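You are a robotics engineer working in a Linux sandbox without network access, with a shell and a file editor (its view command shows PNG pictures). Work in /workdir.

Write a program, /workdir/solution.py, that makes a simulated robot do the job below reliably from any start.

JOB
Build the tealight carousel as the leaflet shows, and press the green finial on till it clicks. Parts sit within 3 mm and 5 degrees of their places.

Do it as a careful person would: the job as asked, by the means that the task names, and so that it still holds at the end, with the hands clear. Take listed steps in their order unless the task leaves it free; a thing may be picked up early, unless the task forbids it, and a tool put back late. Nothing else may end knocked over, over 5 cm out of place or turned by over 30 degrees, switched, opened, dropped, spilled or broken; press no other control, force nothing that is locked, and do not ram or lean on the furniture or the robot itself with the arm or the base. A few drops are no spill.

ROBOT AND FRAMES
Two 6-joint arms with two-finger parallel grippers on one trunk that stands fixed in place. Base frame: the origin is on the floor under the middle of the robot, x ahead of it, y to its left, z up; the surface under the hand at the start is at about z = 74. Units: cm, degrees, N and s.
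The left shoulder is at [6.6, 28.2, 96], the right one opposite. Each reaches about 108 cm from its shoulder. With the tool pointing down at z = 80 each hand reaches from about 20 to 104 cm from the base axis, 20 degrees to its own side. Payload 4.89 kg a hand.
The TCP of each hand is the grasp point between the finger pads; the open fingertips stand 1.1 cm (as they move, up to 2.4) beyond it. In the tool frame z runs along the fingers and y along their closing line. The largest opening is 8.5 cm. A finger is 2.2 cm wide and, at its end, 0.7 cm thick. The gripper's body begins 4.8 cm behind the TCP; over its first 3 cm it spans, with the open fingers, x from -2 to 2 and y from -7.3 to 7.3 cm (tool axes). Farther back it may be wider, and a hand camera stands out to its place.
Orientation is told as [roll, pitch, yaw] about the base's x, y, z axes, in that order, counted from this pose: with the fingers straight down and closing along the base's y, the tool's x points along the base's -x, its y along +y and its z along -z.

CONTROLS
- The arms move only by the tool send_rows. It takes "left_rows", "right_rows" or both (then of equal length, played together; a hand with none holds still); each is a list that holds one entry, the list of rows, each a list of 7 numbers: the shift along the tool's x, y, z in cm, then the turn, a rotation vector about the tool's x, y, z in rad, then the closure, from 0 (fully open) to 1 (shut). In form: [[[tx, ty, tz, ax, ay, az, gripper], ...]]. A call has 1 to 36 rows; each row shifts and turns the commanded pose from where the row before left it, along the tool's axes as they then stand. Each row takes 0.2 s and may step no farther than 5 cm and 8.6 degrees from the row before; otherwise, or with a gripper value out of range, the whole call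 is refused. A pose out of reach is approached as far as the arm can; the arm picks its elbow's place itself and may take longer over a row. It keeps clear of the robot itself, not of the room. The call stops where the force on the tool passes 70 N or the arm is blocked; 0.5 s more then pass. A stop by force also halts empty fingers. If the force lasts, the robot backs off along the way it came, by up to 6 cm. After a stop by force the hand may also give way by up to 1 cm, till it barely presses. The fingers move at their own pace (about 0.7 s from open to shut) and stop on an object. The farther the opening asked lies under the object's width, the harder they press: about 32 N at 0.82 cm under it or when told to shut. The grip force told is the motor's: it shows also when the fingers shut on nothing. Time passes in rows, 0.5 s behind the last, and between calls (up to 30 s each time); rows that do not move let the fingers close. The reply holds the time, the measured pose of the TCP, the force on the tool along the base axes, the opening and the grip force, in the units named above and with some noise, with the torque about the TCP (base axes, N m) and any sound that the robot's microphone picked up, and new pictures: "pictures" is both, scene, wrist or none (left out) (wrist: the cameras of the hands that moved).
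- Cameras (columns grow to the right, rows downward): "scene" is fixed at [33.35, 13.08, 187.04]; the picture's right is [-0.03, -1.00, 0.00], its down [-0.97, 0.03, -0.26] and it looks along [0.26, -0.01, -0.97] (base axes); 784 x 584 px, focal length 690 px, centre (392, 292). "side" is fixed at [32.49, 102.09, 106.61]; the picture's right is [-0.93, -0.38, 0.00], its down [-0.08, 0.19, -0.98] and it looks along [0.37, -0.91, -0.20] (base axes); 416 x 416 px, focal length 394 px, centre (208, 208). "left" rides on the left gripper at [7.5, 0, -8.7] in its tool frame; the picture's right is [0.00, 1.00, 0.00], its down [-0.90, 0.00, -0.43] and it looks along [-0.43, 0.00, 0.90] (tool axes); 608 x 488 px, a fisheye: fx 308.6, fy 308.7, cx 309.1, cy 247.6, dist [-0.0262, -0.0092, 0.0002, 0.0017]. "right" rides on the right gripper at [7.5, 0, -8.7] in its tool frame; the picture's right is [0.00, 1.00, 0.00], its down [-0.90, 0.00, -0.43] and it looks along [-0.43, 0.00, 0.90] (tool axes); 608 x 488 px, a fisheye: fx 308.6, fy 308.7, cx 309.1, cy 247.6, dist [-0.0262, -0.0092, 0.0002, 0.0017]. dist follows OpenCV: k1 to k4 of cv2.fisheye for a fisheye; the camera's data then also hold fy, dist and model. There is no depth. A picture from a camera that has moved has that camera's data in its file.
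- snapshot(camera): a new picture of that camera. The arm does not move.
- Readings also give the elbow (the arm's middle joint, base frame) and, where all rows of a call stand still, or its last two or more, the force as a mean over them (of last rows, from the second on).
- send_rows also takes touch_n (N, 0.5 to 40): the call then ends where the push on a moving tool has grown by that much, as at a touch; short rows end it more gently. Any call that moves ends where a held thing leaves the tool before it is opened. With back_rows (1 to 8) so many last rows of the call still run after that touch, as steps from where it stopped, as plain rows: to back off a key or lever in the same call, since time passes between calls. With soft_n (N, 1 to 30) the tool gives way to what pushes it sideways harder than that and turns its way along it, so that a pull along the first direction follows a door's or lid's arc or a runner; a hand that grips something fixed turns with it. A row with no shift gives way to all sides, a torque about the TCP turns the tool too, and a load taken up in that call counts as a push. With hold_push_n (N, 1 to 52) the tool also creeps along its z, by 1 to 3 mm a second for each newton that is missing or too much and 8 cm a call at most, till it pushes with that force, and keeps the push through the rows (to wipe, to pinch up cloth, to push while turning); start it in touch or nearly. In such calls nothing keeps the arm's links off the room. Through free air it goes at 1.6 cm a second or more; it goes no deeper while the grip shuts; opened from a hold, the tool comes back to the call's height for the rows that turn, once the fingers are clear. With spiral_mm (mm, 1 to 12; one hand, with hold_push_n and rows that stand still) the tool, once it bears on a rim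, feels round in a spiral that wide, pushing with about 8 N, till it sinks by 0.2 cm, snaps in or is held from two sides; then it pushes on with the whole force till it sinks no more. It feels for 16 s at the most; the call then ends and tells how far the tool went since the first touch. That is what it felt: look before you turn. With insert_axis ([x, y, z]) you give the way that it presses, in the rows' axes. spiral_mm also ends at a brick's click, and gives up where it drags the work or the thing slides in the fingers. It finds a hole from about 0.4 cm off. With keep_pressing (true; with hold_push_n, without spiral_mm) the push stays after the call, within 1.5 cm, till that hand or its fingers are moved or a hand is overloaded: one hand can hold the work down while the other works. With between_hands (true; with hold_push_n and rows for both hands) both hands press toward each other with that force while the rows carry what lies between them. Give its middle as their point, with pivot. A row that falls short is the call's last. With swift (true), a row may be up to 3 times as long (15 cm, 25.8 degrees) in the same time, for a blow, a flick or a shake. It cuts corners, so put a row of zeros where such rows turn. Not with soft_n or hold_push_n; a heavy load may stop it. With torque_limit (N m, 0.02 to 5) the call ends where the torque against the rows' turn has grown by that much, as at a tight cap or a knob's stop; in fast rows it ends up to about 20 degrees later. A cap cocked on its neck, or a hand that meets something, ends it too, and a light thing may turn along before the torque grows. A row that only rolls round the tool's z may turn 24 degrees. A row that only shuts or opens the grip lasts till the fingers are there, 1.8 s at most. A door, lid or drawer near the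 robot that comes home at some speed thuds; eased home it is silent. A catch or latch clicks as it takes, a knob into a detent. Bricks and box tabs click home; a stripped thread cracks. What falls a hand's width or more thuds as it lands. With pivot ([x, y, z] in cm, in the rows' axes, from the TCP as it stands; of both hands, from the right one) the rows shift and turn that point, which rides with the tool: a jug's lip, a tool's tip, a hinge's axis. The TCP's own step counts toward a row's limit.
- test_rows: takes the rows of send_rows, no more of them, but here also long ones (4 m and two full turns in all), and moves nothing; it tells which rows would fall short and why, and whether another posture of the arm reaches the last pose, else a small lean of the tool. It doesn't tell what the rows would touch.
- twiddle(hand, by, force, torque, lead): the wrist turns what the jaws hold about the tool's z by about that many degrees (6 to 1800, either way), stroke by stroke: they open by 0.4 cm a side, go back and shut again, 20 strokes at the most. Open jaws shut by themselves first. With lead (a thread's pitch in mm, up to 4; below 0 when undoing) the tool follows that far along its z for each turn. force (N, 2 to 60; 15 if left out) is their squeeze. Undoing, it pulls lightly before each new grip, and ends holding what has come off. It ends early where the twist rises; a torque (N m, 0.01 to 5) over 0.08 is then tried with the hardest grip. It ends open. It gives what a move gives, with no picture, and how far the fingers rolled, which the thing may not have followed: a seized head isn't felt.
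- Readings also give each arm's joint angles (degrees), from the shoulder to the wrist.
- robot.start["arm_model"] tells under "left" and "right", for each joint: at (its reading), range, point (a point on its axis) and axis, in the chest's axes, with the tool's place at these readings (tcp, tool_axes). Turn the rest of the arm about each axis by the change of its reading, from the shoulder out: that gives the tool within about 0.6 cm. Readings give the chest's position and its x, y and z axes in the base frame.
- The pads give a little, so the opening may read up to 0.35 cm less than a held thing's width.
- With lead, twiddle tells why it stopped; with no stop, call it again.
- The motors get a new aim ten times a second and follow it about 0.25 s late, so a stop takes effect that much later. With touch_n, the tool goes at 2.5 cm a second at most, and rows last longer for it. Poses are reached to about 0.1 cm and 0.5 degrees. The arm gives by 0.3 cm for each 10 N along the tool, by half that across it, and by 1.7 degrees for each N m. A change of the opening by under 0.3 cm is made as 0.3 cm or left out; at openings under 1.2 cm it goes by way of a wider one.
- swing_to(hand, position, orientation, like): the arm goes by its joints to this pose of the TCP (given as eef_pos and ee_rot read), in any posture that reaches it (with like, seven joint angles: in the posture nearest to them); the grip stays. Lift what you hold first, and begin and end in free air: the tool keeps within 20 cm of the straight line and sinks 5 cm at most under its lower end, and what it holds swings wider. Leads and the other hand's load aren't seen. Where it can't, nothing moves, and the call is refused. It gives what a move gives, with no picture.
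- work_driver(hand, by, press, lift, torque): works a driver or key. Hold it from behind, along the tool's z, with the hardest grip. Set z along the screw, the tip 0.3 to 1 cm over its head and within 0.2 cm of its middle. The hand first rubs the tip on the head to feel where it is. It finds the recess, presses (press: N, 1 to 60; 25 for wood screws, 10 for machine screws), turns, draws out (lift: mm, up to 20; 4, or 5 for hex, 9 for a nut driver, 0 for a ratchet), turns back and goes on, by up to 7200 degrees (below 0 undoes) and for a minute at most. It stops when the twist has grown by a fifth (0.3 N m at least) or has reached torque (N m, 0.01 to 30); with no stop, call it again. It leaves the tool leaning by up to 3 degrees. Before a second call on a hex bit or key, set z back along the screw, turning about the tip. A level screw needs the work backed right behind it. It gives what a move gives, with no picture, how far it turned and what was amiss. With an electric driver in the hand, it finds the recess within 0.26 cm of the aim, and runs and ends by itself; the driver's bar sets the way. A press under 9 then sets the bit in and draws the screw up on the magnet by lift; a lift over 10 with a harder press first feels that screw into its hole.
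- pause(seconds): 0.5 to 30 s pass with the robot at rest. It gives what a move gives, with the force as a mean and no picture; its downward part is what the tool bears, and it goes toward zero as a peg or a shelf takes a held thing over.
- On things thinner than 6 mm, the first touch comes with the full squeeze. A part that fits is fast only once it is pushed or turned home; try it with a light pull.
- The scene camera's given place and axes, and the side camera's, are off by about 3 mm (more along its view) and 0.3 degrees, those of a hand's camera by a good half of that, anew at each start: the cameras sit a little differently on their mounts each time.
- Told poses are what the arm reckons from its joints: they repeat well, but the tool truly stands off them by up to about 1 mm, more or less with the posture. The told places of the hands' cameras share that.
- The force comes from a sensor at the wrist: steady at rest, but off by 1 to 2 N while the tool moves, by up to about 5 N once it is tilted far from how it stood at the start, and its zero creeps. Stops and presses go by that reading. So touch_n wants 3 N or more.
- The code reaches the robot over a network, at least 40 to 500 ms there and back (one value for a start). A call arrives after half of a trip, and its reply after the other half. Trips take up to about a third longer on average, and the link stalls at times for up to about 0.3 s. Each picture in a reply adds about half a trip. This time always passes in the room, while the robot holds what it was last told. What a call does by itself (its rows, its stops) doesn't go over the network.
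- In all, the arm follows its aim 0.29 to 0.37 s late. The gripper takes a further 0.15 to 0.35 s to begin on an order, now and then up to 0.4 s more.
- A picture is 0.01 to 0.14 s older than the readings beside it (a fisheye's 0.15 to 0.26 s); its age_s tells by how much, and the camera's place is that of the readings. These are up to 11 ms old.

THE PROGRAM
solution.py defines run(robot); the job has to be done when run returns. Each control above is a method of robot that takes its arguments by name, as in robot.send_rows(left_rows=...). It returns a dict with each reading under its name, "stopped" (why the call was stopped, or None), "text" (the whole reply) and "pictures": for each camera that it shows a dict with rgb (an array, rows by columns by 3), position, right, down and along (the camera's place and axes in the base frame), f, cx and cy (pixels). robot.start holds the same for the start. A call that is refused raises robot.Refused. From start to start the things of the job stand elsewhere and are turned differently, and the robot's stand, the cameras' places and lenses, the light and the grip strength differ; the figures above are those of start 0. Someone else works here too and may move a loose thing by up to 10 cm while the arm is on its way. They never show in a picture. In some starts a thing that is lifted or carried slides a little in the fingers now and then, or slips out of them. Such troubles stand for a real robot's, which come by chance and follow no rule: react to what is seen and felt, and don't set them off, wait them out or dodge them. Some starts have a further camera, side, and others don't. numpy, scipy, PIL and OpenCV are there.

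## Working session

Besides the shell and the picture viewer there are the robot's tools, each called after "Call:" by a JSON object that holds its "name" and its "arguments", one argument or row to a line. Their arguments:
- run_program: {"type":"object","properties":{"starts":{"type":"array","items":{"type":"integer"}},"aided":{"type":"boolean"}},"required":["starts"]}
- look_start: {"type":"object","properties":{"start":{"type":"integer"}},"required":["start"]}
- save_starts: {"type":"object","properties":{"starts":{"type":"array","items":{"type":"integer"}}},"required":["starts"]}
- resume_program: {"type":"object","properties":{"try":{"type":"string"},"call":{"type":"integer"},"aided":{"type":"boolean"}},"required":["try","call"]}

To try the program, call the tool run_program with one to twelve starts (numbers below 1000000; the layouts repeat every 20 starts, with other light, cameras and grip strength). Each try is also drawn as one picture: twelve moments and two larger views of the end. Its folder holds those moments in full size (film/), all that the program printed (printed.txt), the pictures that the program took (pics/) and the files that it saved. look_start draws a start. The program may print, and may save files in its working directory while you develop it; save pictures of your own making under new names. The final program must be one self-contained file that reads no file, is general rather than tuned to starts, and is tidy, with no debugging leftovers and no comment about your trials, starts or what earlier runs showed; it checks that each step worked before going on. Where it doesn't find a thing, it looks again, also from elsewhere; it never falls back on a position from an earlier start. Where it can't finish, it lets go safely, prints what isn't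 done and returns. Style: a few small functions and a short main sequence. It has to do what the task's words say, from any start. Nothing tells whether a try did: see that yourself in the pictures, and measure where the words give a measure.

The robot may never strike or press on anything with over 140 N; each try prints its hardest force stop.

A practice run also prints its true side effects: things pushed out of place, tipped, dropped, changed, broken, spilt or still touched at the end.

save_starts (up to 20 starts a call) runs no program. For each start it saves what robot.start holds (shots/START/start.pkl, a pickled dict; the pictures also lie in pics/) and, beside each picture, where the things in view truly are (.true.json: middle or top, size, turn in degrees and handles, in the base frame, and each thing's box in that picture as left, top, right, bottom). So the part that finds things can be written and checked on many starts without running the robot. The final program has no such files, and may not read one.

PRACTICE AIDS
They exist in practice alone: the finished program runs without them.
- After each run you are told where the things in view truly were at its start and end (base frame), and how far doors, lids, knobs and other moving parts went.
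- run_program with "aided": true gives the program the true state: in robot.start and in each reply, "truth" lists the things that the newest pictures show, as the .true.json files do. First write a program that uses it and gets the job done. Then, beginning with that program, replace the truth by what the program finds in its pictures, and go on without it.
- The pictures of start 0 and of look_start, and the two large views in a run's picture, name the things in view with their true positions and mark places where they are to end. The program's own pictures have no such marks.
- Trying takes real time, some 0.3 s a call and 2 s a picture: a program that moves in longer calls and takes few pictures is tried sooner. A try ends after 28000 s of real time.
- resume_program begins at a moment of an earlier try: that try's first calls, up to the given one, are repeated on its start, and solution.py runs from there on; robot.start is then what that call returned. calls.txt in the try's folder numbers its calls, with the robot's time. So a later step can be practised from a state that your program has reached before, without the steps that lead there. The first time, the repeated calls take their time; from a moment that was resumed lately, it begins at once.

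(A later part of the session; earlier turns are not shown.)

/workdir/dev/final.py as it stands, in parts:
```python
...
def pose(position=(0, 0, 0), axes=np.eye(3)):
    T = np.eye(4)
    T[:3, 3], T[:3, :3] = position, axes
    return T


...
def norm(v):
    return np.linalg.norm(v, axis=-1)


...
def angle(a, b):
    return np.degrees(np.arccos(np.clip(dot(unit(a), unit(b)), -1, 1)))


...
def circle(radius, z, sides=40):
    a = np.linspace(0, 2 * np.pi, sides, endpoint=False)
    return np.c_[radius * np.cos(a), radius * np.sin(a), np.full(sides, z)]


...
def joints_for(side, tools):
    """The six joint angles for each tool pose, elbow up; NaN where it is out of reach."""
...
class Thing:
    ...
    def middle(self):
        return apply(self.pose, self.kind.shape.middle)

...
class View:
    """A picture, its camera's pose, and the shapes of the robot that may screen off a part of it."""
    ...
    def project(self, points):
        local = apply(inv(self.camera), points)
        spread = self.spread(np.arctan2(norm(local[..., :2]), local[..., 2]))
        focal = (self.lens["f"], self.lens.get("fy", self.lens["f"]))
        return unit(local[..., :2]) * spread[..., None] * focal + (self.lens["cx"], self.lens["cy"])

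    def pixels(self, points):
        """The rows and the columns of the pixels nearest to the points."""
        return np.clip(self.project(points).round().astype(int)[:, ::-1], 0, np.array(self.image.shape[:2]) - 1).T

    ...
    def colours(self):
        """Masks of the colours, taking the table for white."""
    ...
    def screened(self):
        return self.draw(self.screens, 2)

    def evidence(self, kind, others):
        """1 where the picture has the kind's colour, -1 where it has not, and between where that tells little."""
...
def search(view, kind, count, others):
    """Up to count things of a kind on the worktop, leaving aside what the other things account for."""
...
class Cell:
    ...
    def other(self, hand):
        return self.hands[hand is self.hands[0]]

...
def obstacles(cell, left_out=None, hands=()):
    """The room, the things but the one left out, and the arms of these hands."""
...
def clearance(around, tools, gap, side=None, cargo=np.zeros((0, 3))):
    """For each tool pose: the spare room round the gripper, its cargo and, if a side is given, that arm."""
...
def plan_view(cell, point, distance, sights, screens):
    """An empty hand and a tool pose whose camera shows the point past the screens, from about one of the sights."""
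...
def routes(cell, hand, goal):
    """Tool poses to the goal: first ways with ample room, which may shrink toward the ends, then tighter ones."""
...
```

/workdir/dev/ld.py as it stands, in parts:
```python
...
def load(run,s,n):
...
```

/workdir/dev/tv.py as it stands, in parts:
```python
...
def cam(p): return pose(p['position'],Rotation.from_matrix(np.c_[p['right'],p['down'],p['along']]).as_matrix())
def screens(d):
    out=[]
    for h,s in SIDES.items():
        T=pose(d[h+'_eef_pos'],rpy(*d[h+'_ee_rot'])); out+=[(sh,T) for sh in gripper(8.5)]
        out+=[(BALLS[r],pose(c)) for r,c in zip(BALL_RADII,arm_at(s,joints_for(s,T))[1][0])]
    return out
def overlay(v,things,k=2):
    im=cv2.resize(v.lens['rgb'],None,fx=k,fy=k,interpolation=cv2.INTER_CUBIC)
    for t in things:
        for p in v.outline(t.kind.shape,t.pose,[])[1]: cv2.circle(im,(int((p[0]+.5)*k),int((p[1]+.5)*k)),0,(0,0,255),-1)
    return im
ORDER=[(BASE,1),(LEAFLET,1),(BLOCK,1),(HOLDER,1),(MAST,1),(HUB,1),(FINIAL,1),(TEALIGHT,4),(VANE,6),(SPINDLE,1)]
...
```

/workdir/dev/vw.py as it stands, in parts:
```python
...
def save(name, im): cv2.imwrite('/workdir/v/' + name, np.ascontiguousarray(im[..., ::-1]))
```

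```bash
cd /workdir/dev; cat p4_vision.py p3_parts.py
```

```text
from p3_parts import *


# ---------------------------------------------------------------- pictures

HUES = {"wood": (24, 46, 0.2), "brown": (-12, 46, 0.17), "red": (-20, 12, 0.16), "green": (64, 170, 0.14),
        "brass": (34, 62, 0.25), "teal": (160, 198, 0.4)}
Fit = namedtuple("Fit", "score pose")


def best(fits):
    return max(fits, key=lambda fit: fit.score)


class View:
    """A picture, its camera's pose, and the shapes of the robot that may screen off a part of it."""

    def __init__(self, picture, camera, screens, hand=None):
        self.lens, self.camera, self.screens, self.hand = picture, camera, screens, hand
        self.image = cv2.GaussianBlur(picture["rgb"].astype(np.float32), (0, 0), 0.6)

    @property
    def eye(self):
        return self.camera[:3, 3]

    def spread(self, off_axis):
        """How far from the picture's centre, in focal lengths, a ray at this angle lands."""
        if "dist" not in self.lens:
            return np.tan(np.minimum(off_axis, 1.4))
        return off_axis * np.polyval([*self.lens["dist"][::-1], 1], off_axis ** 2)

    def project(self, points):
        local = apply(inv(self.camera), points)
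        spread = self.spread(np.arctan2(norm(local[..., :2]), local[..., 2]))
        focal = (self.lens["f"], self.lens.get("fy", self.lens["f"]))
        return unit(local[..., :2]) * spread[..., None] * focal + (self.lens["cx"], self.lens["cy"])

    def pixels(self, points):
        """The rows and the columns of the pixels nearest to the points."""
        return np.clip(self.project(points).round().astype(int)[:, ::-1], 0, np.array(self.image.shape[:2]) - 1).T

    def hit(self, pixel, point):
        """Where the ray through a pixel comes down to the height of a point."""
        offset, angles = (pixel - np.array([self.lens["cx"], self.lens["cy"]])) / self.lens["f"], np.linspace(0, 1.4, 200)
        off_axis = np.interp(norm(offset), self.spread(angles), angles)
        ray = self.camera[:3, :3] @ np.r_[unit(offset) * np.sin(off_axis), np.cos(off_axis)]
        return self.eye + ray * (point[2] - self.eye[2]) / ray[2]

    def scale(self, point):
        return self.lens["f"] / norm(point - self.eye)

    def contour(self, solid):
        """The pixels round a convex solid, whose straight edges a fisheye bends."""
        rays = apply(aligning(solid.mean(0) - self.eye, Z), solid - self.eye)
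        flat = (rays[:, :2] / np.maximum(rays[:, 2:], 0.1)).astype(np.float32)
        rim = solid[cv2.convexHull(flat, returnPoints=False)[:, 0]]
        return self.project(np.linspace(rim, np.roll(rim, -1, 0), 8, endpoint=False, axis=1).reshape(-1, 3))

    def draw(self, figures, grow=0):
        """A mask of the posed shapes."""
        mask = np.zeros(self.image.shape[:2], np.uint8)
        for shape, T in figures:
            if angle(apply(T, shape.middle) - self.eye, self.camera[:3, 2]) < 100:
                for solid in shape.solids:
                    cv2.fillPoly(mask, [np.clip(self.contour(apply(T, solid)), -3000, 3000).round().astype(np.int32)], 1)
        return cv2.dilate(mask, np.ones((2 * grow + 1,) * 2, np.uint8)) > 0

    def stamp(self, shape, T, zoom, half):
        """A small mask of one posed shape, centred on its middle."""
        mask, centre = np.zeros((2 * half + 1,) * 2, np.uint8), self.project(apply(T, shape.middle))
        pixels = np.round(16 * ((self.project(apply(T, shape.corners)) - centre) * zoom + half)).astype(np.int32)
        for solid in np.split(pixels, np.cumsum([len(solid) for solid in shape.solids[:-1]], dtype=int)):
            cv2.fillConvexPoly(mask, cv2.convexHull(solid), 1, shift=4)
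        return mask

    def colours(self):
        """Masks of the colours, taking the table for white."""
        brightness = self.image.max(2)
        plain = (self.image.min(2) > 0.72 * brightness) & (brightness > np.percentile(brightness, 60))
        white = np.median(self.image[plain], 0) if plain.any() else np.full(3, 180, np.float32)
        hue, saturation, value = cv2.split(cv2.cvtColor(self.image / white, cv2.COLOR_RGB2HSV))
        masks = {name: ((hue - low) % 360 < high - low) & (saturation > least) & (value > 0.14)
                 for name, (low, high, least) in HUES.items()}
        red = self.image[..., 0]
        around = cv2.resize(cv2.medianBlur(red[::8, ::8].astype(np.uint8), 31), red.shape[::-1])
        around = np.maximum(around, 0.9 * white[0])
        masks["white"] = (red - around > 0.45 * (255 - around)) & (saturation < 0.22)
        gleams = (value > 1.1) & cv2.dilate(masks["brass"].astype(np.uint8), np.ones((7, 7), np.uint8)).astype(bool)
        masks["brass"] |= gleams & masks["white"]
        masks["grey"] = (value < 0.85) & (saturation < 0.25) & (saturation > 0.02) & (np.abs(hue - 230) < 50)
        return masks

    def screened(self):
        return self.draw(self.screens, 2)

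    def evidence(self, kind, others):
        """1 where the picture has the kind's colour, -1 where it has not, and between where that tells little."""
        alike = [thing.figure for thing in others if thing.kind.colour == kind.colour or thing.kind is LEAFLET
                 or kind is SPINDLE and thing.kind.colour in ("wood", "white")]
        alike += [(RIMS, thing.pose) for thing in others if kind is SPINDLE and thing.kind is BASE]
        coloured = self.colours[kind.colour] & ~self.draw(alike, 2)
        doubtful = self.screened | self.draw([thing.figure for thing in others], 2)
        return np.where(coloured, 1, np.where(doubtful, -0.4, -1)).astype(np.float32)

    def shown(self, shape, T, points, others):
        """The indices of those points of a posed shape that the picture shows."""
        pixels = self.project(apply(T, points))
        inside = np.all((pixels > 8) & (pixels < np.array(self.image.shape[1::-1]) - 8), 1)
        if "dist" in self.lens:
            inside &= norm(pixels - (self.lens["cx"], self.lens["cy"])) < 295
        shown = np.flatnonzero(inside & ~shape.hides(points, apply(inv(T), self.eye)))
        screens = self.screens + [thing.figure for thing in others]
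        if screens:
            sight = unit(apply(T, shape.middle) - self.eye)
            aside = norm(np.cross([apply(place, screen.middle) - self.eye for screen, place in screens], sight))
            for (screen, place), distance in zip(screens, aside):
                if distance < screen.radius + 1.5 * shape.radius:
                    back = inv(place)
                    shown = shown[~screen.hides(apply(back @ T, points[shown]), apply(back, self.eye), 0.08)]
        return shown

    def outline(self, shape, T, others):
        """The points on the edges that show, in the shape's frame, with their pixels and normals in the picture."""
        points, _, first, second = shape.edges.transpose(1, 0, 2)
        sight = apply(inv(T), self.eye) - points
        one, two = dot(sight, first) > 0, dot(sight, second) > 0
        edges = shape.edges[(one != two) | one & two & (dot(first, second) < 0.8)]
        edges = edges[self.shown(shape, T, edges[:, 0], others)]
        pixels = self.project(apply(T, edges[:, 0]))
        along = unit(self.project(apply(T, edges[:, 0] + 0.02 * edges[:, 1])) - pixels)
        return edges[:, 0], pixels, along[:, ::-1] * (-1, 1)

    def tint(self, kind, T, others):
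        """For evenly spread pixels at which a thing should show, whether they have its colour."""
        pitch, points = kind.marks.radius / 16, kind.marks.surface(kind.marks.radius / 16)
        pixels = self.pixels(apply(T, points[self.shown(kind.marks, T, points, others)]))
        spread = np.unique(pixels // (pitch * self.scale(T[:3, 3])), axis=1, return_index=True)[1]
        return self.colours[kind.colour][tuple(pixels[:, spread])]

    def edge_offsets(self, pixels, normals, reach):
        """How far along each normal the likeliest edge lies, in pixels; NaN where there is none."""
        if not len(pixels):
            return np.zeros(0)
        steps, profile = np.arange(-reach - 1, reach + 1.01, 0.5), 0
        for aside in (-1.5, 0, 1.5):
            grid = (pixels + aside * normals[:, ::-1] * (1, -1))[:, None] + steps[:, None] * normals[:, None]
            profile = profile + cv2.remap(self.image, grid.astype(np.float32), None, cv2.INTER_LINEAR) / 3
        slope, steps = norm(profile[:, 2:] - profile[:, :-2]), steps[2:-2]
        before, here, after = slope[:, :-2], slope[:, 1:-1], slope[:, 2:]
        merit = ((here >= before) & (here >= after) & (here > 6)) * np.sqrt(here) * np.exp(-1.4 * (steps / reach) ** 2)
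        offsets = steps + 0.25 * (before - after) / np.minimum(before - 2 * here + after, -1e-6)
        return np.where(merit.max(1) > 0, offsets[np.arange(len(pixels)), merit.argmax(1)], np.nan)


def match(view, evidence, shape, poses, reach=None):
    """How well the shape fits the evidence in each pose. With a reach, each is slid level to its best place."""
    middles = apply(np.array(poses), [shape.middle])[:, 0]
    centre, scale = view.project(middles.mean(0)), view.scale(middles.mean(0))
    zoom = min(1.0, 26 / (shape.radius * scale))
    half = int(1.3 * shape.radius * scale * zoom) + 4
    offsets = np.round((view.project(middles) - centre) * zoom).astype(int)
    slack = int(reach * scale * zoom) if reach else np.abs(offsets).max()
    frame = np.c_[zoom * np.eye(2), half + slack - zoom * centre]
    field = cv2.warpAffine(cv2.GaussianBlur(evidence, (0, 0), 0.4 / zoom), frame, (2 * (half + slack) + 1,) * 2)
    fits = []
    for T, middle, (column, row) in zip(poses, middles, offsets + slack):
        body = view.stamp(shape, T, zoom, half)
        ring = cv2.dilate(body, np.ones((5, 5), np.uint8)) - body
        template = np.float32(0.6 * body / max(body.sum(), 1) - 0.4 * ring / max(ring.sum(), 1))
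        if reach:
            _, score, _, spot = cv2.minMaxLoc(cv2.matchTemplate(field, template, cv2.TM_CCORR))
            fits.append(Fit(score, pose(view.hit(centre + (np.array(spot) - slack) / zoom, middle) - middle) @ T))
        else:
            fits.append(Fit(float(np.sum(field[row:row + len(body), column:column + len(body)] * template)), T))
    return fits


def refine(views, shape, T, frame, doubt, others=(), reaches=(6, 4, 3, 2, 2)):
    """Moves a shape till its edges lie on those of the pictures; the score is the share of them that do.

    doubt tells how far the pose may be off, along and about the axes of frame. In the score, the edges of
    each direction count about alike, however few they are.
    """
    def moved(step):
        return frame @ twist(step) @ inv(frame) @ T

    state, prior = np.zeros(6), np.diag(np.r_[doubt[:3], np.radians(doubt[3:])] ** -2.0)
    for reach in reaches:
        slopes, offsets, directions = [], [], []
        for view in views:
            points, pixels, normals = view.outline(shape, moved(state), others)
            offsets.append(view.edge_offsets(pixels, normals, reach))
            directions += list(4 * len(offsets) + np.round(np.arctan2(*normals.T) / np.pi * 4).astype(int) % 4)
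            slopes.append(np.stack([dot(view.project(apply(moved(state + nudge), points)) - pixels, normals) / 1e-4
                                    for nudge in 1e-4 * np.eye(6)], 1))
        slopes, offsets, step = np.vstack(slopes), np.nan_to_num(np.concatenate(offsets), nan=99), np.zeros(6)
        for _ in range(8):
            weights = (1 + ((offsets - slopes @ step) / max(0.7, reach / 3)) ** 2) ** -2 * 600 / max(len(offsets), 80)
            step = np.linalg.solve(slopes.T * weights @ slopes + prior, slopes.T * weights @ offsets - prior @ state)
        state = state + step
    shares = 1 / (np.bincount(directions + [0])[directions] + 15)
    return Fit(shares[np.abs(offsets - slopes @ step) < 0.9].sum() / max(shares.sum(), 0.8), moved(state))
from p2_robot import *


# ---------------------------------------------------------------- the parts and how to hold them

# The tool's pose on the part, the part's width there, a cost, whether the part can be put in so, and how much wider
# the fingers stand on their way to it.
Grip = namedtuple("Grip", "tool width cost final spare", defaults=[1.4])
TILTS = (0, 10, -10, 20, -20, 30, -30, 45, -45)


def pinch(centre, across, toward, width):
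    """The tool's pose that puts the middle of the pads' ends at centre, with the fingers pointing toward."""
    return pose(centre - toward * (fingertip(width) - 1.07), np.c_[np.cross(across, toward), across, toward])


def from_above(width, x, floor, flips=(1,), backs=(0,), tilts=TILTS):
    """Grips that a part can be put in with: the pads stay above floor, whatever their tilt."""
    grips = []
    for tilt, flip, back in itertools.product(tilts, flips, backs):
        sin, cos = np.sin(np.radians(tilt)), np.cos(np.radians(tilt))
        centre = np.array([x + back * np.sign(tilt), 0, floor + 0.4 + 0.675 * (abs(sin) + cos)])
        cost = (tilt / 35) ** 2 + back + (tilt < 0) * 0.1 + (flip < 0)
        if back == 0 or abs(tilt) > 25:
            grips.append(Grip(pinch(centre, flip * Y, -sin * X - cos * Z, width), width, cost, True))
    return grips


def fan(width, centre, across, side, tilts, back, cost=0.0):
    """Grips to pick a part up with and pass it on: from one side, tilted about the closing line."""
    return [Grip(pinch(centre + back * side, flip * across, -apply(turn(across, tilt), side), width), width, cost, False)
            for tilt in tilts for flip in (1, -1)]


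def round_grips(width, floor, waist, waist_width, backs=(0, 0.7)):
    passing = [fan(waist_width, waist * Z, Y, X, range(-30, 91, 15), back, back) for back in backs]
    return from_above(width, 0, floor, backs=backs) + sum(passing, [])


def overturn(height):
    return shift(z=height) @ turn(X, 180)


def disc_grips(width, height, floor):
    """Grips on a short, wide part: from its top, from its bottom, from the side and by its faces."""
    upended = [grip._replace(tool=overturn(height) @ grip.tool, final=False) for grip in from_above(width, 0, 0.5)]
    return round_grips(width, floor, height / 2, width, (0,)) + upended + spare_grips(width, height, ())


def spare_grips(width, length, heights):
    """Grips for a round part that lies close beside something: from end to end, and across it at these heights."""
    ends = [fan(length, length / 2 * Z + aside * Y, Z, X, [0], 0.4, 1) for aside in (0, 0.5, -0.5)]
    return sum(ends + [fan(width, height * Z, Y, X, range(-45, 46, 15), back, 1.5)
                       for height in heights for back in (0.4, 0.7)], [])


def vane_grips():
    grips = from_above(0.78, 1.6, 0.3, flips=(1, -1), tilts=TILTS[:7])
    width, normal = BLADE[:3, 1], BLADE[:3, 2]
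    for side in (1, -1):
        for x, back, cost in ((7.5, 1.4, 0.0), (6.7, 1.3, 0.2), (8.8, 1.4, 0.3)):
            grips += fan(0.2, x * X + 0.6 * Z, side * normal, side * width, range(-60, 31, 15), back, cost)
        for back in (0.6, 0.85, 1.1):
            grips += fan(0.8, -1.6 * Z, side * X, side * Y, range(-90, 31, 15), back, 2 * back)
            grips += fan(1.2, 2.1 * X + 0.6 * Z, Z, side * Y, range(-30, 31, 15), back, 2 * back)
    awkward = [fan(3.8, apply(BLADE, 8.4 * X), width, side * normal, range(-45, 46, 15), 0.6, 4) for side in (1, -1)]
    awkward += [fan(0.8, -1.5 * Z, across, -Z, range(-75, 76, 15), 0.6, 4) for across in (X, Y)]
    return grips + [grip._replace(tool=grip.tool @ turn(X, lean)) for grip in sum(awkward, []) for lean in (0, 15, -15)]


class Kind:
    """A sort of thing: its shape, the marks on it that show its colour, and the ways it rests and is held.

    A rest is the direction that is up, with the height of the lowest point if that is off the table.
    """

    def __init__(self, name, colour, shape, rests=(Z,), grips=(), marks=None, yaws=range(0, 360, 10), turned=False):
        self.name, self.colour, self.shape, self.marks = name, colour, shape, marks or shape
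        self.grips, self.turned = grips, turned
        self.spins = np.array([turn(Z, yaw) for yaw in range(0, 360 if turned else 1, 15)])
        self.rests = []
        for rest in rests:
            T = aligning(unit(np.array(rest[:3], float)), Z)
            T = shift(*-apply(T, self.marks.middle)[:2], sum(rest[3:]) - apply(T, shape.corners)[:, 2].min()) @ T
            self.rests += [turn(Z, yaw) @ T for yaw in ([0] if turned and abs(T[2, 2]) > 0.99 else yaws)]


def leaflet_drawings():
    """The larger coloured drawings on the slanted card: middle and half axes, across it and up it."""
    ovals = [(16.5, 18.9, 3.6, 2.3), (8.3, 18.3, 3.6, 2.3), (0.2, 17.6, 3.6, 2.3), (-7.9, 17.1, 3.6, 2.3),
             (-16, 20.2, 2, 1.9), (-18.5, 26, 1.2, 1.1), (13.9, 25.6, 1.2, 0.8), (16.3, 3, 3, 1.9),
             (8.3, 3, 2.2, 1.8), (-1.9, 4, 4.2, 2.5), (-14, 6.6, 4.9, 4.8)]
    return Shape([apply(turn(Y, -60), lathe((1, 0), (1, 0.05), sides=20) * (b, a, 1) + (v, y, 0))
                  for y, v, a, b in ovals], pitch=0.6)


BLADE = shift(z=0.6) @ turn(X, 30)
RINGS = [turn(Z, 45 + 90 * k) @ shift(6.6, 0, 1.8) for k in range(4)]
HOLES = [turn(Z, 60 * k) @ shift(1.825, 0, 2.6) for k in range(6)]

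RIMS = Shape([apply(ring, lathe((2.28, 0), (2.28, 0.5))) for ring in RINGS])
BASE = Kind("base", "brown", Shape([lathe((9.8, 0), (9.8, 1.5), (9.5, 1.8), sides=64), lathe((1.9, 1.8), (1.9, 4)), *RIMS.solids],
                                   [circle(1.2, 4)] + [apply(ring, circle(2.07, 0.5)) for ring in RINGS], pitch=0.3), turned=True)
TEALIGHT = Kind("tealight", "white", Shape([lathe((1.9, 0), (1.9, 1.7))]), (Z, X, (*-Z, 0.45)), disc_grips(3.8, 1.7, 0.8),
                Shape([lathe((1.9, 1.6), (1.9, 1.7))]), turned=True)
MAST = Kind("mast", "green", Shape([lathe((1.1, 0), (1.1, 11.5))], [circle(0.48, 11.5)]), (Z, (*Z, 0.6), X),
            round_grips(2.2, 8.3, 1.6, 2.2), turned=True)
SPINDLE = Kind("spindle", "brass", Shape([lathe((0.38, 0), (0.38, 1.8), sides=24), lathe((0.9, 1.8), (0.9, 3.2)),
                                          lathe((0.385, 3.2), (0.385, 6.8), (0.26, 7), sides=24)]),
               (Z, X, (1, 0, -0.14)), round_grips(1.8, 2.0, 0.2, 0.76) + spare_grips(0.77, 7.0, (5, 6.3)), turned=True)
HUB = Kind("hub", "red", Shape([lathe((2.9, 0), (2.9, 2.6))],
                               [circle(0.41, 2.6, 16)] + [apply(hole, square(0.41, 0)) for hole in HOLES]),
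           (Z, X, -Z), disc_grips(5.8, 2.6, 0.9), turned=True)
VANE = Kind("vane", "wood", Shape(
    [box((-0.4, 3.6), (-0.39, 0.39), (0, 1.2)), np.vstack([square(0.4, 0), square(0.4, -1.74), square(0.24, -2)]),
     apply(BLADE, np.vstack([box([x], (-y, y), (-0.1, 0.1)) for x, y in ((3.3, 0.9), (8.5, 1.9), (9.6, 1.2))]))]),
    ((0.144, 1, 0), (0.144, -1, 0), (0, 0.75, -0.67), (0, 0.22, -1), (-0.2, -0.6, 0.77), (*Z, 0.8)), vane_grips())
FINIAL = Kind("finial", "green", Shape([lathe((0.89, 0), (0.89, 2.67), (0.62, 3.15), (0.39, 3.31), (0.1, 3.4))],
                                       [circle(0.45, 0, 20)[::-1]]),
              (X, Z), round_grips(1.78, 1.4, -0.1, 1.78) + spare_grips(1.78, 3.4, (1.3, 2.2)), turned=True)
HOLDER = Kind("holder", "grey", Shape([box((-14, 14), (-2.4, 2.4), (0, 2.8))], pitch=0.4), yaws=range(0, 180, 5))
BLOCK = Kind("block", "wood", Shape([box((-5.5, 5.5), (-2.5, 2.5), (0, 2.6))], pitch=0.3), yaws=range(0, 180, 10))
LEAFLET = Kind("leaflet", "brown", Shape([np.vstack([box((0, 19), (-21, 21), [0]), box([15.3], (-21, 21), [26.5])])]),
               marks=leaflet_drawings(), yaws=range(-45, 46, 3))

# The wall with its sill, from the wall's foot; the robot's trunk; the table's right end, where other work lies.
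WALL = Shape([box((0, 1), (-90, 90), (TABLE, 135)), box((-5.6, 0), (-90, 90), (90.8, 92.8))])
KEEP_OFF = Shape([box((10, 19), (-55, 55), (TABLE, 83)), box((20, 76), (-80, -48), (TABLE, 81)),
                  box((76, 100), (-80, -58), (TABLE, 96))])

SYMMETRY = {BASE: 90, HUB: 60}
STOCK = {BASE: 1, LEAFLET: 1, BLOCK: 1, HOLDER: 1, MAST: 1, HUB: 1, FINIAL: 1, TEALIGHT: 4, VANE: 6, SPINDLE: 1}

# The steps in their order: what a part is put onto, its places there, how far it goes in, and how far short of
# that it may be let go.
Step = namedtuple("Step", "host seats depth slack")
STEPS = {TEALIGHT: Step(BASE, RINGS, 0.5, 0.25), MAST: Step(BASE, [shift(z=1.8)], 2.2, 0.8),
         SPINDLE: Step(MAST, [shift(z=9.7)], 1.8, 0.8), HUB: Step(SPINDLE, [shift(z=3.2)], 3.8, 1.3),
         VANE: Step(HUB, HOLES, 2.0, 0.8), FINIAL: Step(HUB, [shift(z=2.85)], 1.0, 0.4)}


class Thing:
    """One thing in the room. host is the thing that it has been built onto."""

    def __init__(self, kind, T):
        self.kind, self.pose, self.host, self.tries = kind, T, None, 0

    @property
    def figure(self):
        return self.kind.shape, self.pose

    @property
    def middle(self):
        return apply(self.pose, self.kind.shape.middle)

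    def contains(self, points):
        local = apply(inv(self.pose), points)
        return np.any([(local @ planes[:, :3].T + planes[:, 3]).max(1) < -0.3 for planes in self.kind.shape.planes], 0)

    def stands_on(self, other):
        return self is other or self.host is not None and self.host.stands_on(other)
```

```bash
cd /workdir/dev; cat tv.py | head -60; ls ../shots | tr '\n' ' '; head -c 1500 t26.py
```

```text
from p5_find import *
import pickle, json, sys, time, vw
from base import rpy
np.set_printoptions(precision=2,suppress=True,linewidth=200)
BALLS={r:Shape([lathe((.4*r,-.92*r),(.92*r,-.4*r),(.92*r,.4*r),(.4*r,.92*r),sides=10)]) for r in set(BALL_RADII)}
def cam(p): return pose(p['position'],Rotation.from_matrix(np.c_[p['right'],p['down'],p['along']]).as_matrix())
def screens(d):
    out=[]
    for h,s in SIDES.items():
        T=pose(d[h+'_eef_pos'],rpy(*d[h+'_ee_rot'])); out+=[(sh,T) for sh in gripper(8.5)]
        out+=[(BALLS[r],pose(c)) for r,c in zip(BALL_RADII,arm_at(s,joints_for(s,T))[1][0])]
    return out
def overlay(v,things,k=2):
    im=cv2.resize(v.lens['rgb'],None,fx=k,fy=k,interpolation=cv2.INTER_CUBIC)
    for t in things:
        for p in v.outline(t.kind.shape,t.pose,[])[1]: cv2.circle(im,(int((p[0]+.5)*k),int((p[1]+.5)*k)),0,(0,0,255),-1)
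    return im
ORDER=[(BASE,1),(LEAFLET,1),(BLOCK,1),(HOLDER,1),(MAST,1),(HUB,1),(FINIAL,1),(TEALIGHT,4),(VANE,6),(SPINDLE,1)]
if __name__=='__main__':
  for s in map(int,sys.argv[1:]):
    d=pickle.load(open(f'../shots/{s}/start.pkl','rb')); p=d['pictures']['scene']; v=View(p,cam(p),screens(d))
    tr=json.load(open(f'../shots/{s}/pics/000_scene.true.json'))['things']
    things=[]; t0=time.time(); line=f'{s}:'
    for kind,n in ORDER:
        f=search(v,kind,n,things); things+=f
        c=[np.array(t['centre']) for t in tr if t['name'].split()[-1]==kind.name and t['name']!='mast holder']
        e=[round(float(min(norm(t.middle-x) for t in f)),1) if f else None for x in c]
        line+=f' {kind.name[:4]}'+(f'e{e}' if any(x is None or x>1.2 for x in e) else '')
    print(line.replace('0.','.').replace(', ',' '),round(time.time()-t0,1))
    vw.save(f's{s}.png',overlay(v,things))
0 1 10 11 12 13 14 15 16 17 18 19 2 3 4 5 6 7 8 9 from t25 import *
PINCHES={FINIAL:[(z*Z,a,1.78) for z in (.5,1.4,2.3) for a in circle(1,0,12)[:6]]+[(1.7*Z,Z,3.4)],
 SPINDLE:[(z*Z,a,w) for z,w in ((.5,.76),(2.5,1.8),(4.8,.77),(5.7,.77),(6.5,.77)) for a in circle(1,0,12)[:6]]+[(3.5*Z,Z,7)],
 VANE:[(-1.4*Z,X,.8),(-1.4*Z,Y,.8),(np.array([.2,0,.6]),Y,.78),(np.array([2,0,.6]),Y,.78),(np.array([2,0,.6]),Z,1.2)]+[(apply(BLADE,[x,y,0]),BLADE[:3,2],.2) for x,y in ((6.5,1),(6.5,-1),(8.5,1.3),(8.5,-1.3),(9,0))]+[(apply(BLADE,[8.4,0,0]),BLADE[:3,1],3.8)]}
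for c in CASES:
    cell,part=case(*c); around=obstacles(cell,part); own=Obstacles(apply(part.pose,part.kind.shape.surface(.2))); t0=time.time()
    dirs=[-Z]+[-unit(Z+np.tan(np.radians(t))*d) for t in (15,30,45,60) for d in circle(1,0,8 if t==15 else 16)]
    res=[]; n=0
    for i,(ce,a,w) in enumerate(PINCHES[part.kind]):
        ce,a=apply(part.pose,ce),part.pose[:3,:3]@a
        for d in dirs:
            mis=abs(90-angle(a,d))
            if mis>(12 if part.kind.turned and abs(a@part.pose[:3,2])<.5 else 42): continue
            ac=unit(a-d*(a@d)); ww=w*np.cos(np.radians(mis))+(min(w,1.2))*np.sin(np.radians(mis))
            tools=np.array([pinch(ce+Z*deep,f*ac,d,ww) for deep in (.3,.6,.8) for f in (1,-1)]); n+=6
            room=np.minimum(clearance(around,tools,ww+.6),clearance(around,tools,ww))
            for k in np.flatnonzero(room>0):
                T=tools[k]; ways=T@backed(np.eye(4),0,1,2.5,HOVER)
                rr=max((clearance(around,ways,ww+.6,hd.side).min() if np.
```

```bash
cd /workdir/dev; cat > t27.py <<'E'
from ld import *
import vw
cell,view,hand=load(18,33,2)
im=view.lens['rgb']; print(im.shape)
m=view.colours['white']
for n,(c,r) in dict(t1=(186,299),t2=(254,337),t3=(310,440),t4=(447,216),fake=(200,480),table=(300,380),t5=(500,300)).items(): print(n,view.image[r,c],m[r,c])
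brightness=view.image.max(2); plain=(view.image.min(2)>.72*brightness)&(brightness>np.percentile(brightness,60)); print(np.median(view.image[plain],0),plain.mean())
vw.save('m.png',np.hstack([im,np.dstack([m*255]*3).astype(np.uint8)]))
E
python t27.py; cat vw.py
```

```text
(584, 784, 3)
t1 [252.08 252.86 252.89] False
t2 [252.01 254.47 254.61] False
t3 [239.95 250.74 250.8 ] False
t4 [238.66 254.95 254.95] True
fake [164.89 196.48 225.03] False
table [180.66 217.55 248.93] False
t5 [124.39 151.19 175.39] False
[175.88 210.68 236.77] 0.34109632722952193
import numpy as np, cv2, pickle
def proj(pic, P):
    P = np.asarray(P, float); d = P - np.array(pic['position'], float)
    x, y, z = d @ np.array(pic['right']), d @ np.array(pic['down']), d @ np.array(pic['along'])
    if 'dist' not in pic:
        return np.stack([pic['cx'] + pic['f'] * x / z, pic['cy'] + pic['f'] * y / z], -1)
    r = np.hypot(x, y) + 1e-12; t = np.arctan2(r, z); k = pic['dist']; t2 = t * t
    s = t * (1 + t2 * (k[0] + t2 * (k[1] + t2 * (k[2] + t2 * k[3])))) / r
    return np.stack([pic['cx'] + pic['f'] * s * x, pic['cy'] + pic['fy'] * s * y], -1)
def plane(pic, o, u, v, w, h):
    """picture of a plane: origin o at centre, u,v = per pixel steps"""
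    X, Y = np.meshgrid(np.arange(w) - w / 2, np.arange(h) - h / 2)
    P = np.array(o) + X[..., None] * np.array(u) + Y[..., None] * np.array(v)
    q = proj(pic, P).astype(np.float32)
    return cv2.remap(pic['rgb'], q[..., 0], q[..., 1], cv2.INTER_CUBIC)
def crop(pic, P, half=60, k=4):
    q = proj(pic, P); im = cv2.getRectSubPix(pic['rgb'], (2*half+1, 2*half+1), (float(round(q[0])), float(round(q[1]))))
    return cv2.resize(im, None, fx=k, fy=k, interpolation=cv2.INTER_CUBIC)
def grid(ims, n):
    h = max(i.shape[0] for i in ims); w = max(i.shape[1] for i in ims)
    out = np.zeros((h * ((len(ims) + n - 1) // n), w * n, 3), np.uint8)
    for k, i in enumerate(ims): out[(k // n) * h:(k // n) * h + i.shape[0], (k % n) * w:(k % n) * w + i.shape[1]] = i
    return out
def save(name, im): cv2.imwrite('/workdir/v/' + name, np.ascontiguousarray(im[..., ::-1]))
```

View /workdir/v/m.png

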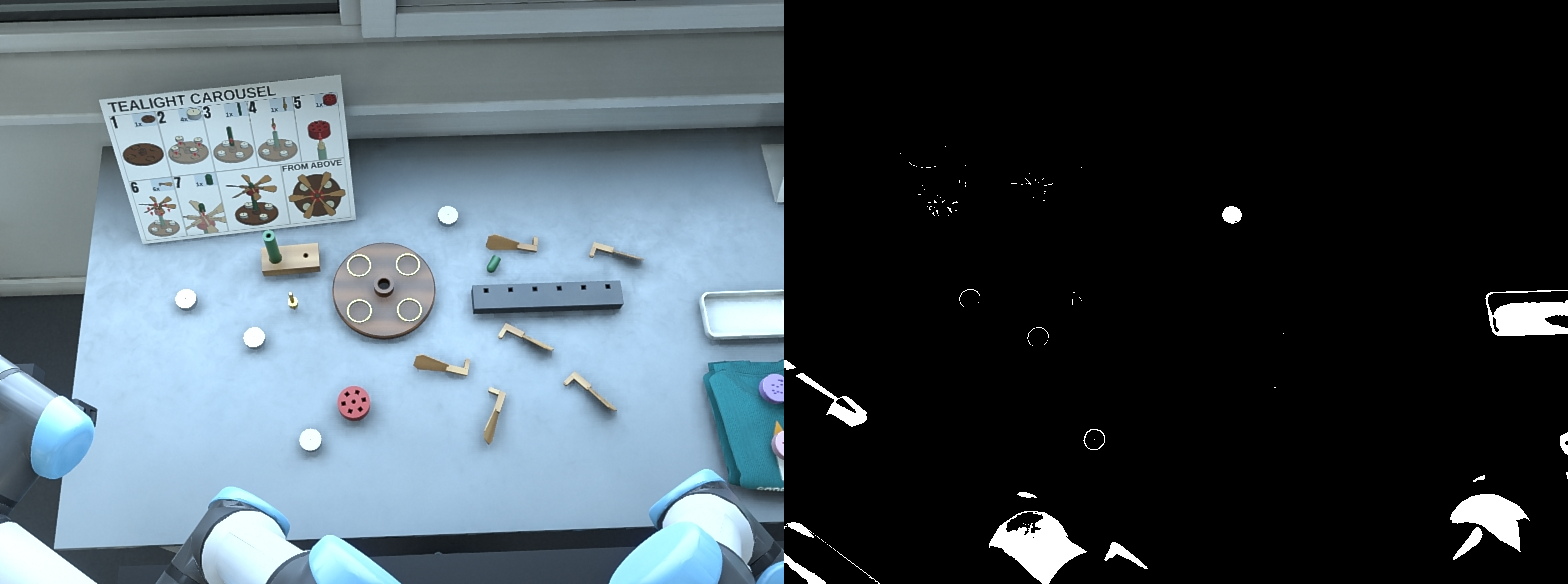

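```bash
cd /workdir/dev; cat > t27.py <<'E'
from ld import *
import vw
cell,view,hand=load(18,33,22)
im=view.lens['rgb'].copy(); m=view.colours['white']; im[view.screened]=im[view.screened]//2; im[m&~view.screened]=(255,0,0)
vw.save('m.png',cv2.resize(im[330:,:450],None,fx=2,fy=2))
print([(t.kind.name,t.middle.round(1)) for t in cell.things if t.kind is TEALIGHT])
cell,view,hand=load(18,33,23)
th=[t for t in cell.things if t.kind is TEALIGHT and not t.host][-1]
for th in [t for t in cell.things if t.kind is TEALIGHT and t.middle[0]<33]:
    aside = [sight for sight in circle(1, 1.1, 12) if angle(sight, view.eye - th.middle) > 35]
    p=plan_view(cell,th.middle,11,np.array(aside),[]); print(th.middle,p.cost,p.hand.name,p.pose, joints_for(p.hand.side,p.pose))
    print(clearance(obstacles(cell,None,[cell.other(p.hand)]),p.pose[None],OPEN,p.hand.side), len(list(routes(cell,p.hand,p.pose))))
E
python t27.py; sed -n 60,110p ../runs/018_start33/calls.txt | cut -c1-100 | awk '{print $4}' | uniq -c
```

```text
[('tealight', array([60.2,  6.5, 76.7])), ('tealight', array([27. , 36.9, 75.9]))]
[27.04 36.93 75.9 ] 2.0576523377510423 right [[-0.   -1.    0.   27.04]
 [-0.94  0.    0.34 33.17]
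 [-0.34  0.   -0.94 86.24]
 [ 0.    0.    0.    1.  ]] [[ 61.57  39.99  85.29 143.02  80.63 -26.97]]
[-0.49] 8
      2 send_rows
      1 snapshot
      1 test_rows
      2 send_rows
      1 snapshot
      1 test_rows
      1 send_rows
      1 snapshot
      1 test_rows
      3 send_rows
     26 test_rows
      1 snapshot
      1 test_rows
      2 send_rows
      1 snapshot
      1 test_rows
      2 send_rows
      1 snapshot
      1 test_rows
      1 send_rows
```

View /workdir/v/m.png

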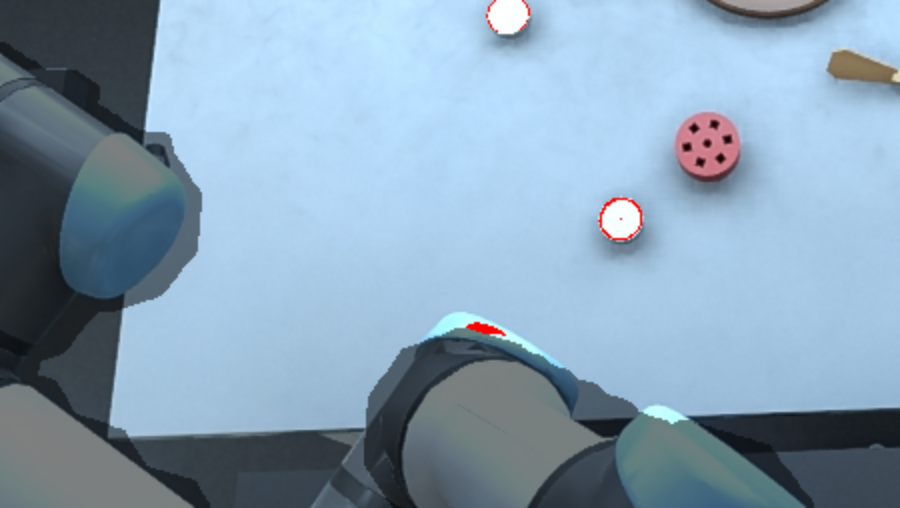

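Call:
{"name": "save_starts", "arguments": {
  "starts": [200,201,202,203,204,205,206,207,208,209,210,211,212,213,214,215,216,217,218,219]
}}

```text
shots/200: start.pkl, pics/000_scene.true.json, pics/000_right.true.json, pics/000_left.true.json, pics/000_side.true.json
shots/201: start.pkl, pics/000_scene.true.json, pics/000_right.true.json, pics/000_left.true.json, pics/000_side.true.json
shots/202: start.pkl, pics/000_scene.true.json, pics/000_right.true.json, pics/000_left.true.json, pics/000_side.true.json
shots/203: start.pkl, pics/000_scene.true.json, pics/000_right.true.json, pics/000_left.true.json, pics/000_side.true.json
shots/204: start.pkl, pics/000_scene.true.json, pics/000_right.true.json, pics/000_left.true.json, pics/000_side.true.json
shots/205: start.pkl, pics/000_scene.true.json, pics/000_right.true.json, pics/000_left.true.json, pics/000_side.true.json
shots/206: start.pkl, pics/000_scene.true.json, pics/000_right.true.json, pics/000_left.true.json, pics/000_side.true.json
shots/207: start.pkl, pics/000_scene.true.json, pics/000_right.true.json, pics/000_left.true.json, pics/000_side.true.json
shots/208: start.pkl, pics/000_scene.true.json, pics/000_right.true.json, pics/000_left.true.json, pics/000_side.true.json
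shots/209: start.pkl, pics/000_scene.true.json, pics/000_right.true.json, pics/000_left.true.json, pics/000_side.true.json
shots/210: start.pkl, pics/000_scene.true.json, pics/000_right.true.json, pics/000_left.true.json, pics/000_side.true.json
shots/211: start.pkl, pics/000_scene.true.json, pics/000_right.true.json, pics/000_left.true.json, pics/000_side.true.json
shots/212: start.pkl, pics/000_scene.true.json, pics/000_right.true.json, pics/000_left.true.json, pics/000_side.true.json
shots/213: start.pkl, pics/000_scene.true.json, pics/000_right.true.json, pics/000_left.true.json, pics/000_side.true.json
shots/214: start.pkl, pics/000_scene.true.json, pics/000_right.true.json, pics/000_left.true.json, pics/000_side.true.json
shots/215: start.pkl, pics/000_scene.true.json, pics/000_right.true.json, pics/000_left.true.json, pics/000_side.true.json
shots/216: start.pkl, pics/000_scene.true.json, pics/000_right.true.json, pics/000_left.true.json, pics/000_side.true.json
shots/217: start.pkl, pics/000_scene.true.json, pics/000_right.true.json, pics/000_left.true.json, pics/000_side.true.json
shots/218: start.pkl, pics/000_scene.true.json, pics/000_right.true.json, pics/000_left.true.json, pics/000_side.true.json
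shots/219: start.pkl, pics/000_scene.true.json, pics/000_right.true.json, pics/000_left.true.json, pics/000_side.true.json
```

```bash
cd /workdir/dev; cat > t28.py <<'E'
"""scene search on saved starts; only misses of things that are not screened, and phantoms"""
from tv import *
from multiprocessing import Pool
def one(s):
    cv2.setNumThreads(1)
    d=pickle.load(open(f'../shots/{s}/start.pkl','rb')); p=d['pictures']['scene']; v=View(p,cam(p),screens(d))
    tr=json.load(open(f'../shots/{s}/pics/000_scene.true.json'))['things']
    things=[]; line=''
    for kind,n in ORDER:
        c=[np.array(t['centre']) for t in tr if t['name'].split()[-1]==kind.name and t['name']!='mast holder']
        f=search(v,kind,n,things); things+=f
        for x in c:
            e=min([norm(t.middle-x) for t in f],default=99)
            pts=x+box((-1,0,1),(-1,0,1),[0])*min(kind.shape.radius,8)
            if e>1.5 and not v.screened[tuple(v.pixels(pts))].any(): line+=f' {kind.name[:4]}@{x[0]:.0f},{x[1]:.0f}:{e:.0f}'
    b=v.image.max(2); plain=(v.image.min(2)>.72*b)&(b>np.percentile(b,60))
    vw.save(f's{s}.png',overlay(v,things))
    return s,line,np.median(v.image[plain],0).round()
if __name__=='__main__':
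    a=list(map(int,sys.argv[1:])); S=[s for x,y in zip(a[::2],a[1::2]) for s in range(x,y+1)]
    R=Pool(4).map(one,S)
    for s,l,w in R:
        if l: print(s,w,l)
    W=np.array([w for _,_,w in R]); print(len(R),W.min(0),W.max(0),(W[:,0]/W[:,2]).min(),(W[:,0]/W[:,2]).max())
E
nproc; time OMP_NUM_THREADS=1 python t28.py 200 219
```

```text
2
205 [179. 198. 217.]  mast@66,29:99 fini@76,-12:47
214 [173. 183. 195.]  hold@67,-14:2
215 [172. 186. 198.]  mast@69,40:2
219 [163. 169. 178.]  fini@48,-5:44
20 [153. 163. 175.] [210. 229. 243.] 0.8248848 0.9234234
real	1m1.598s
user	2m0.485s
sys	0m0.474s
```

```bash
cd /workdir/v; python -c "
import cv2,numpy as np
a=cv2.imread('s205.png')[200:900,200:1400]; b=cv2.imread('s219.png')[200:900,200:1400]
cv2.imwrite('m.png',np.vstack([a,b]))"
```

```text
(no output)
```

View /workdir/v/m.png

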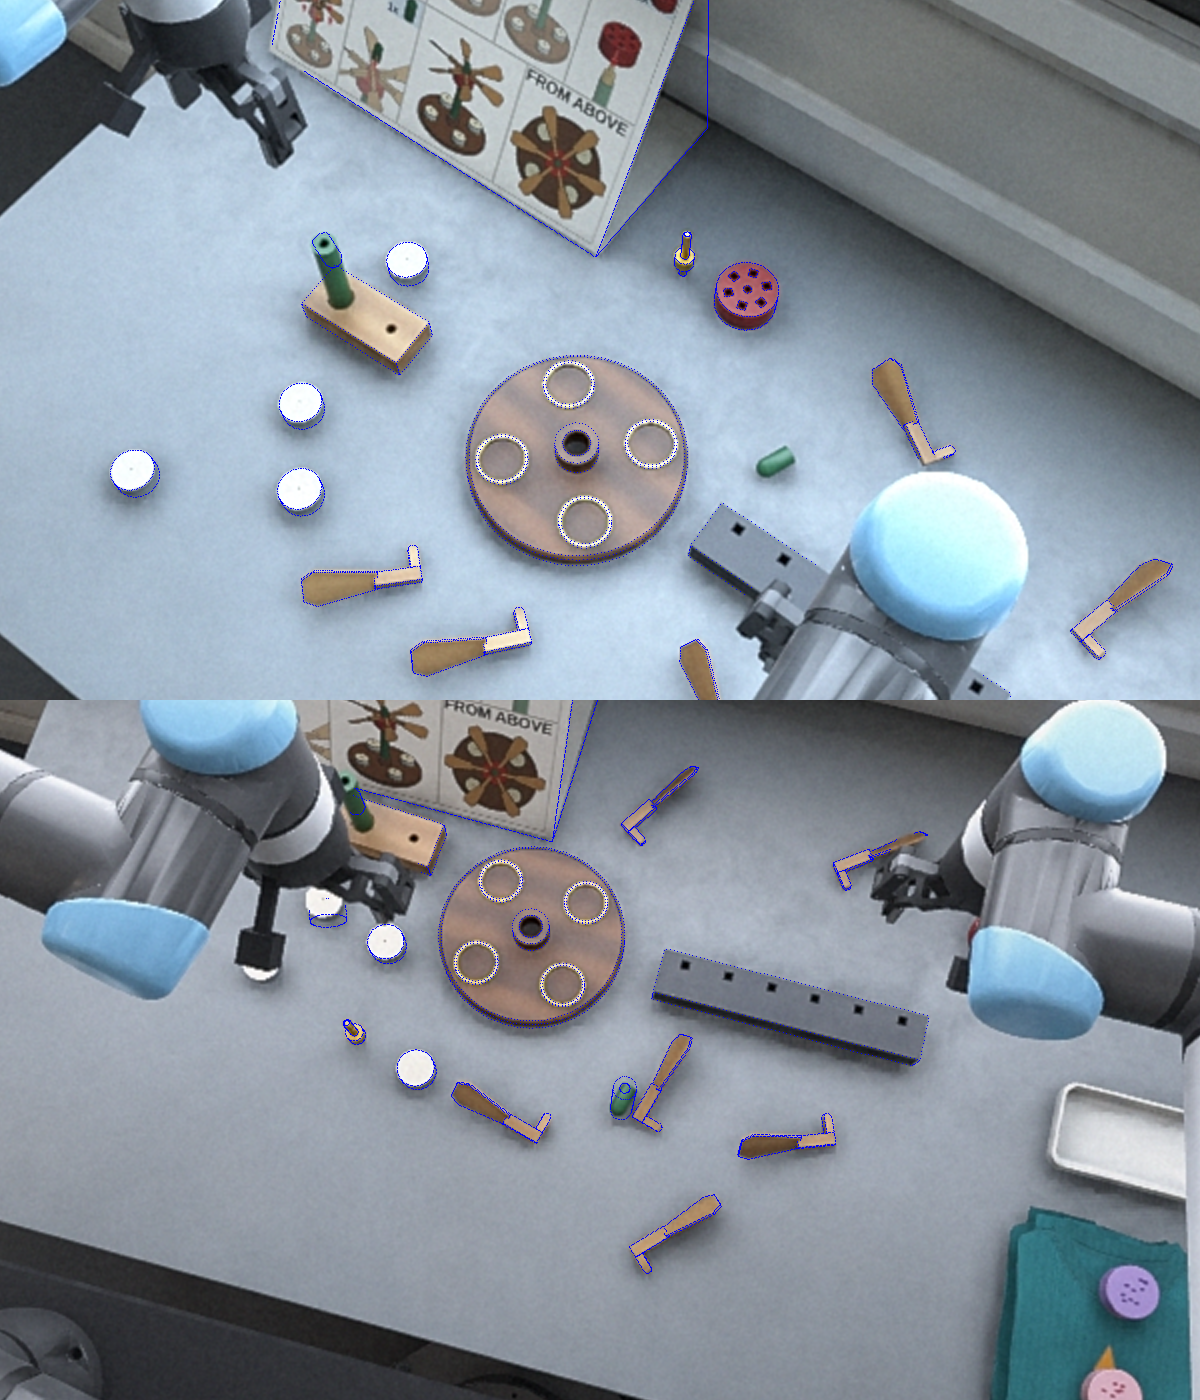

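```bash
cd /workdir/dev; cat > t29.py <<'E'
from tv import *
import p5_find
s=int(sys.argv[1])
d=pickle.load(open(f'../shots/{s}/start.pkl','rb')); p=d['pictures']['scene']; v=View(p,cam(p),screens(d))
tr=json.load(open(f'../shots/{s}/pics/000_scene.true.json'))['things']
print([t for t in tr if 'mast' in t['name']])
things=[]
for kind,n in ORDER[:4]: things+=search(v,kind,n,things)
print([(t.kind.name,t.pose[:3,3]) for t in things])
oi=p5_find.identify; oj=p5_find.judge
def ident(*a):
    f=oi(*a); print('identify',f.score,f.pose[:3,3],f.pose[:3,2]); return f
def jud(*a):
    f=oj(*a); print('  judge',a[2][:3,3],f.score,f.pose[:3,3],f.pose[:3,2]); return f
p5_find.identify=ident; p5_find.judge=jud
print(search(v,MAST,1,things))
e=v.evidence(MAST,things); c=v.project(np.array([t['centre'] for t in tr if t['name']=='mast'][0])).astype(int)
im=np.hstack([p['rgb'][c[1]-50:c[1]+50,c[0]-50:c[0]+50],np.dstack([(e[c[1]-50:c[1]+50,c[0]-50:c[0]+50]+1)*127]*3).astype(np.uint8)])
vw.save('m.png',cv2.resize(im,None,fx=4,fy=4,interpolation=0))
E
python t29.py 205
```

```text
[{'name': 'green mast', 'centre': [65.8, 29.2, 80.3], 'size': [2.2, 2.2, 11.5], 'yaw': 92.0, 'tilt': 0, 'foot_top_z': [74.6, 86.1], 'box': [255, 216, 277, 255]}]
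[('base', array([66.2 ,  2.48, 74.  ])), ('leaflet', array([84.43, 34.6 , 74.01])), ('block', array([65.64, 26.27, 74.  ])), ('holder', array([ 67.16, -24.61,  74.01]))]
  judge [65.06 28.51 74.  ] -1.2393282813923165 [65.23 28.69 74.  ] [ 0. -0.  1.]
  judge [69.6  35.34 75.1 ] 0.06119530852833854 [69.74 35.51 75.06] [-0.52 -0.85  0.01]
  judge [63.85 25.38 75.1 ] 0.038865541165458595 [63.75 25.69 75.14] [ 0.52  0.85 -0.01]
identify 0.16880543747881677 [69.74 35.51 75.06] [-0.52 -0.85  0.01]
[]Traceback (most recent call last):
  File "/workdir/dev/t29.py", line 17, in <module>
    e=v.evidence(MAST,things); c=v.project(np.array([t['centre'] for t in tr if t['name']=='mast'][0])).astype(int)
                                                    ~~~~~~~~~~~~~~~~~~~~~~~~~~~~~~~~~~~~~~~~~~~~~~^^^
IndexError: list index out of range
```

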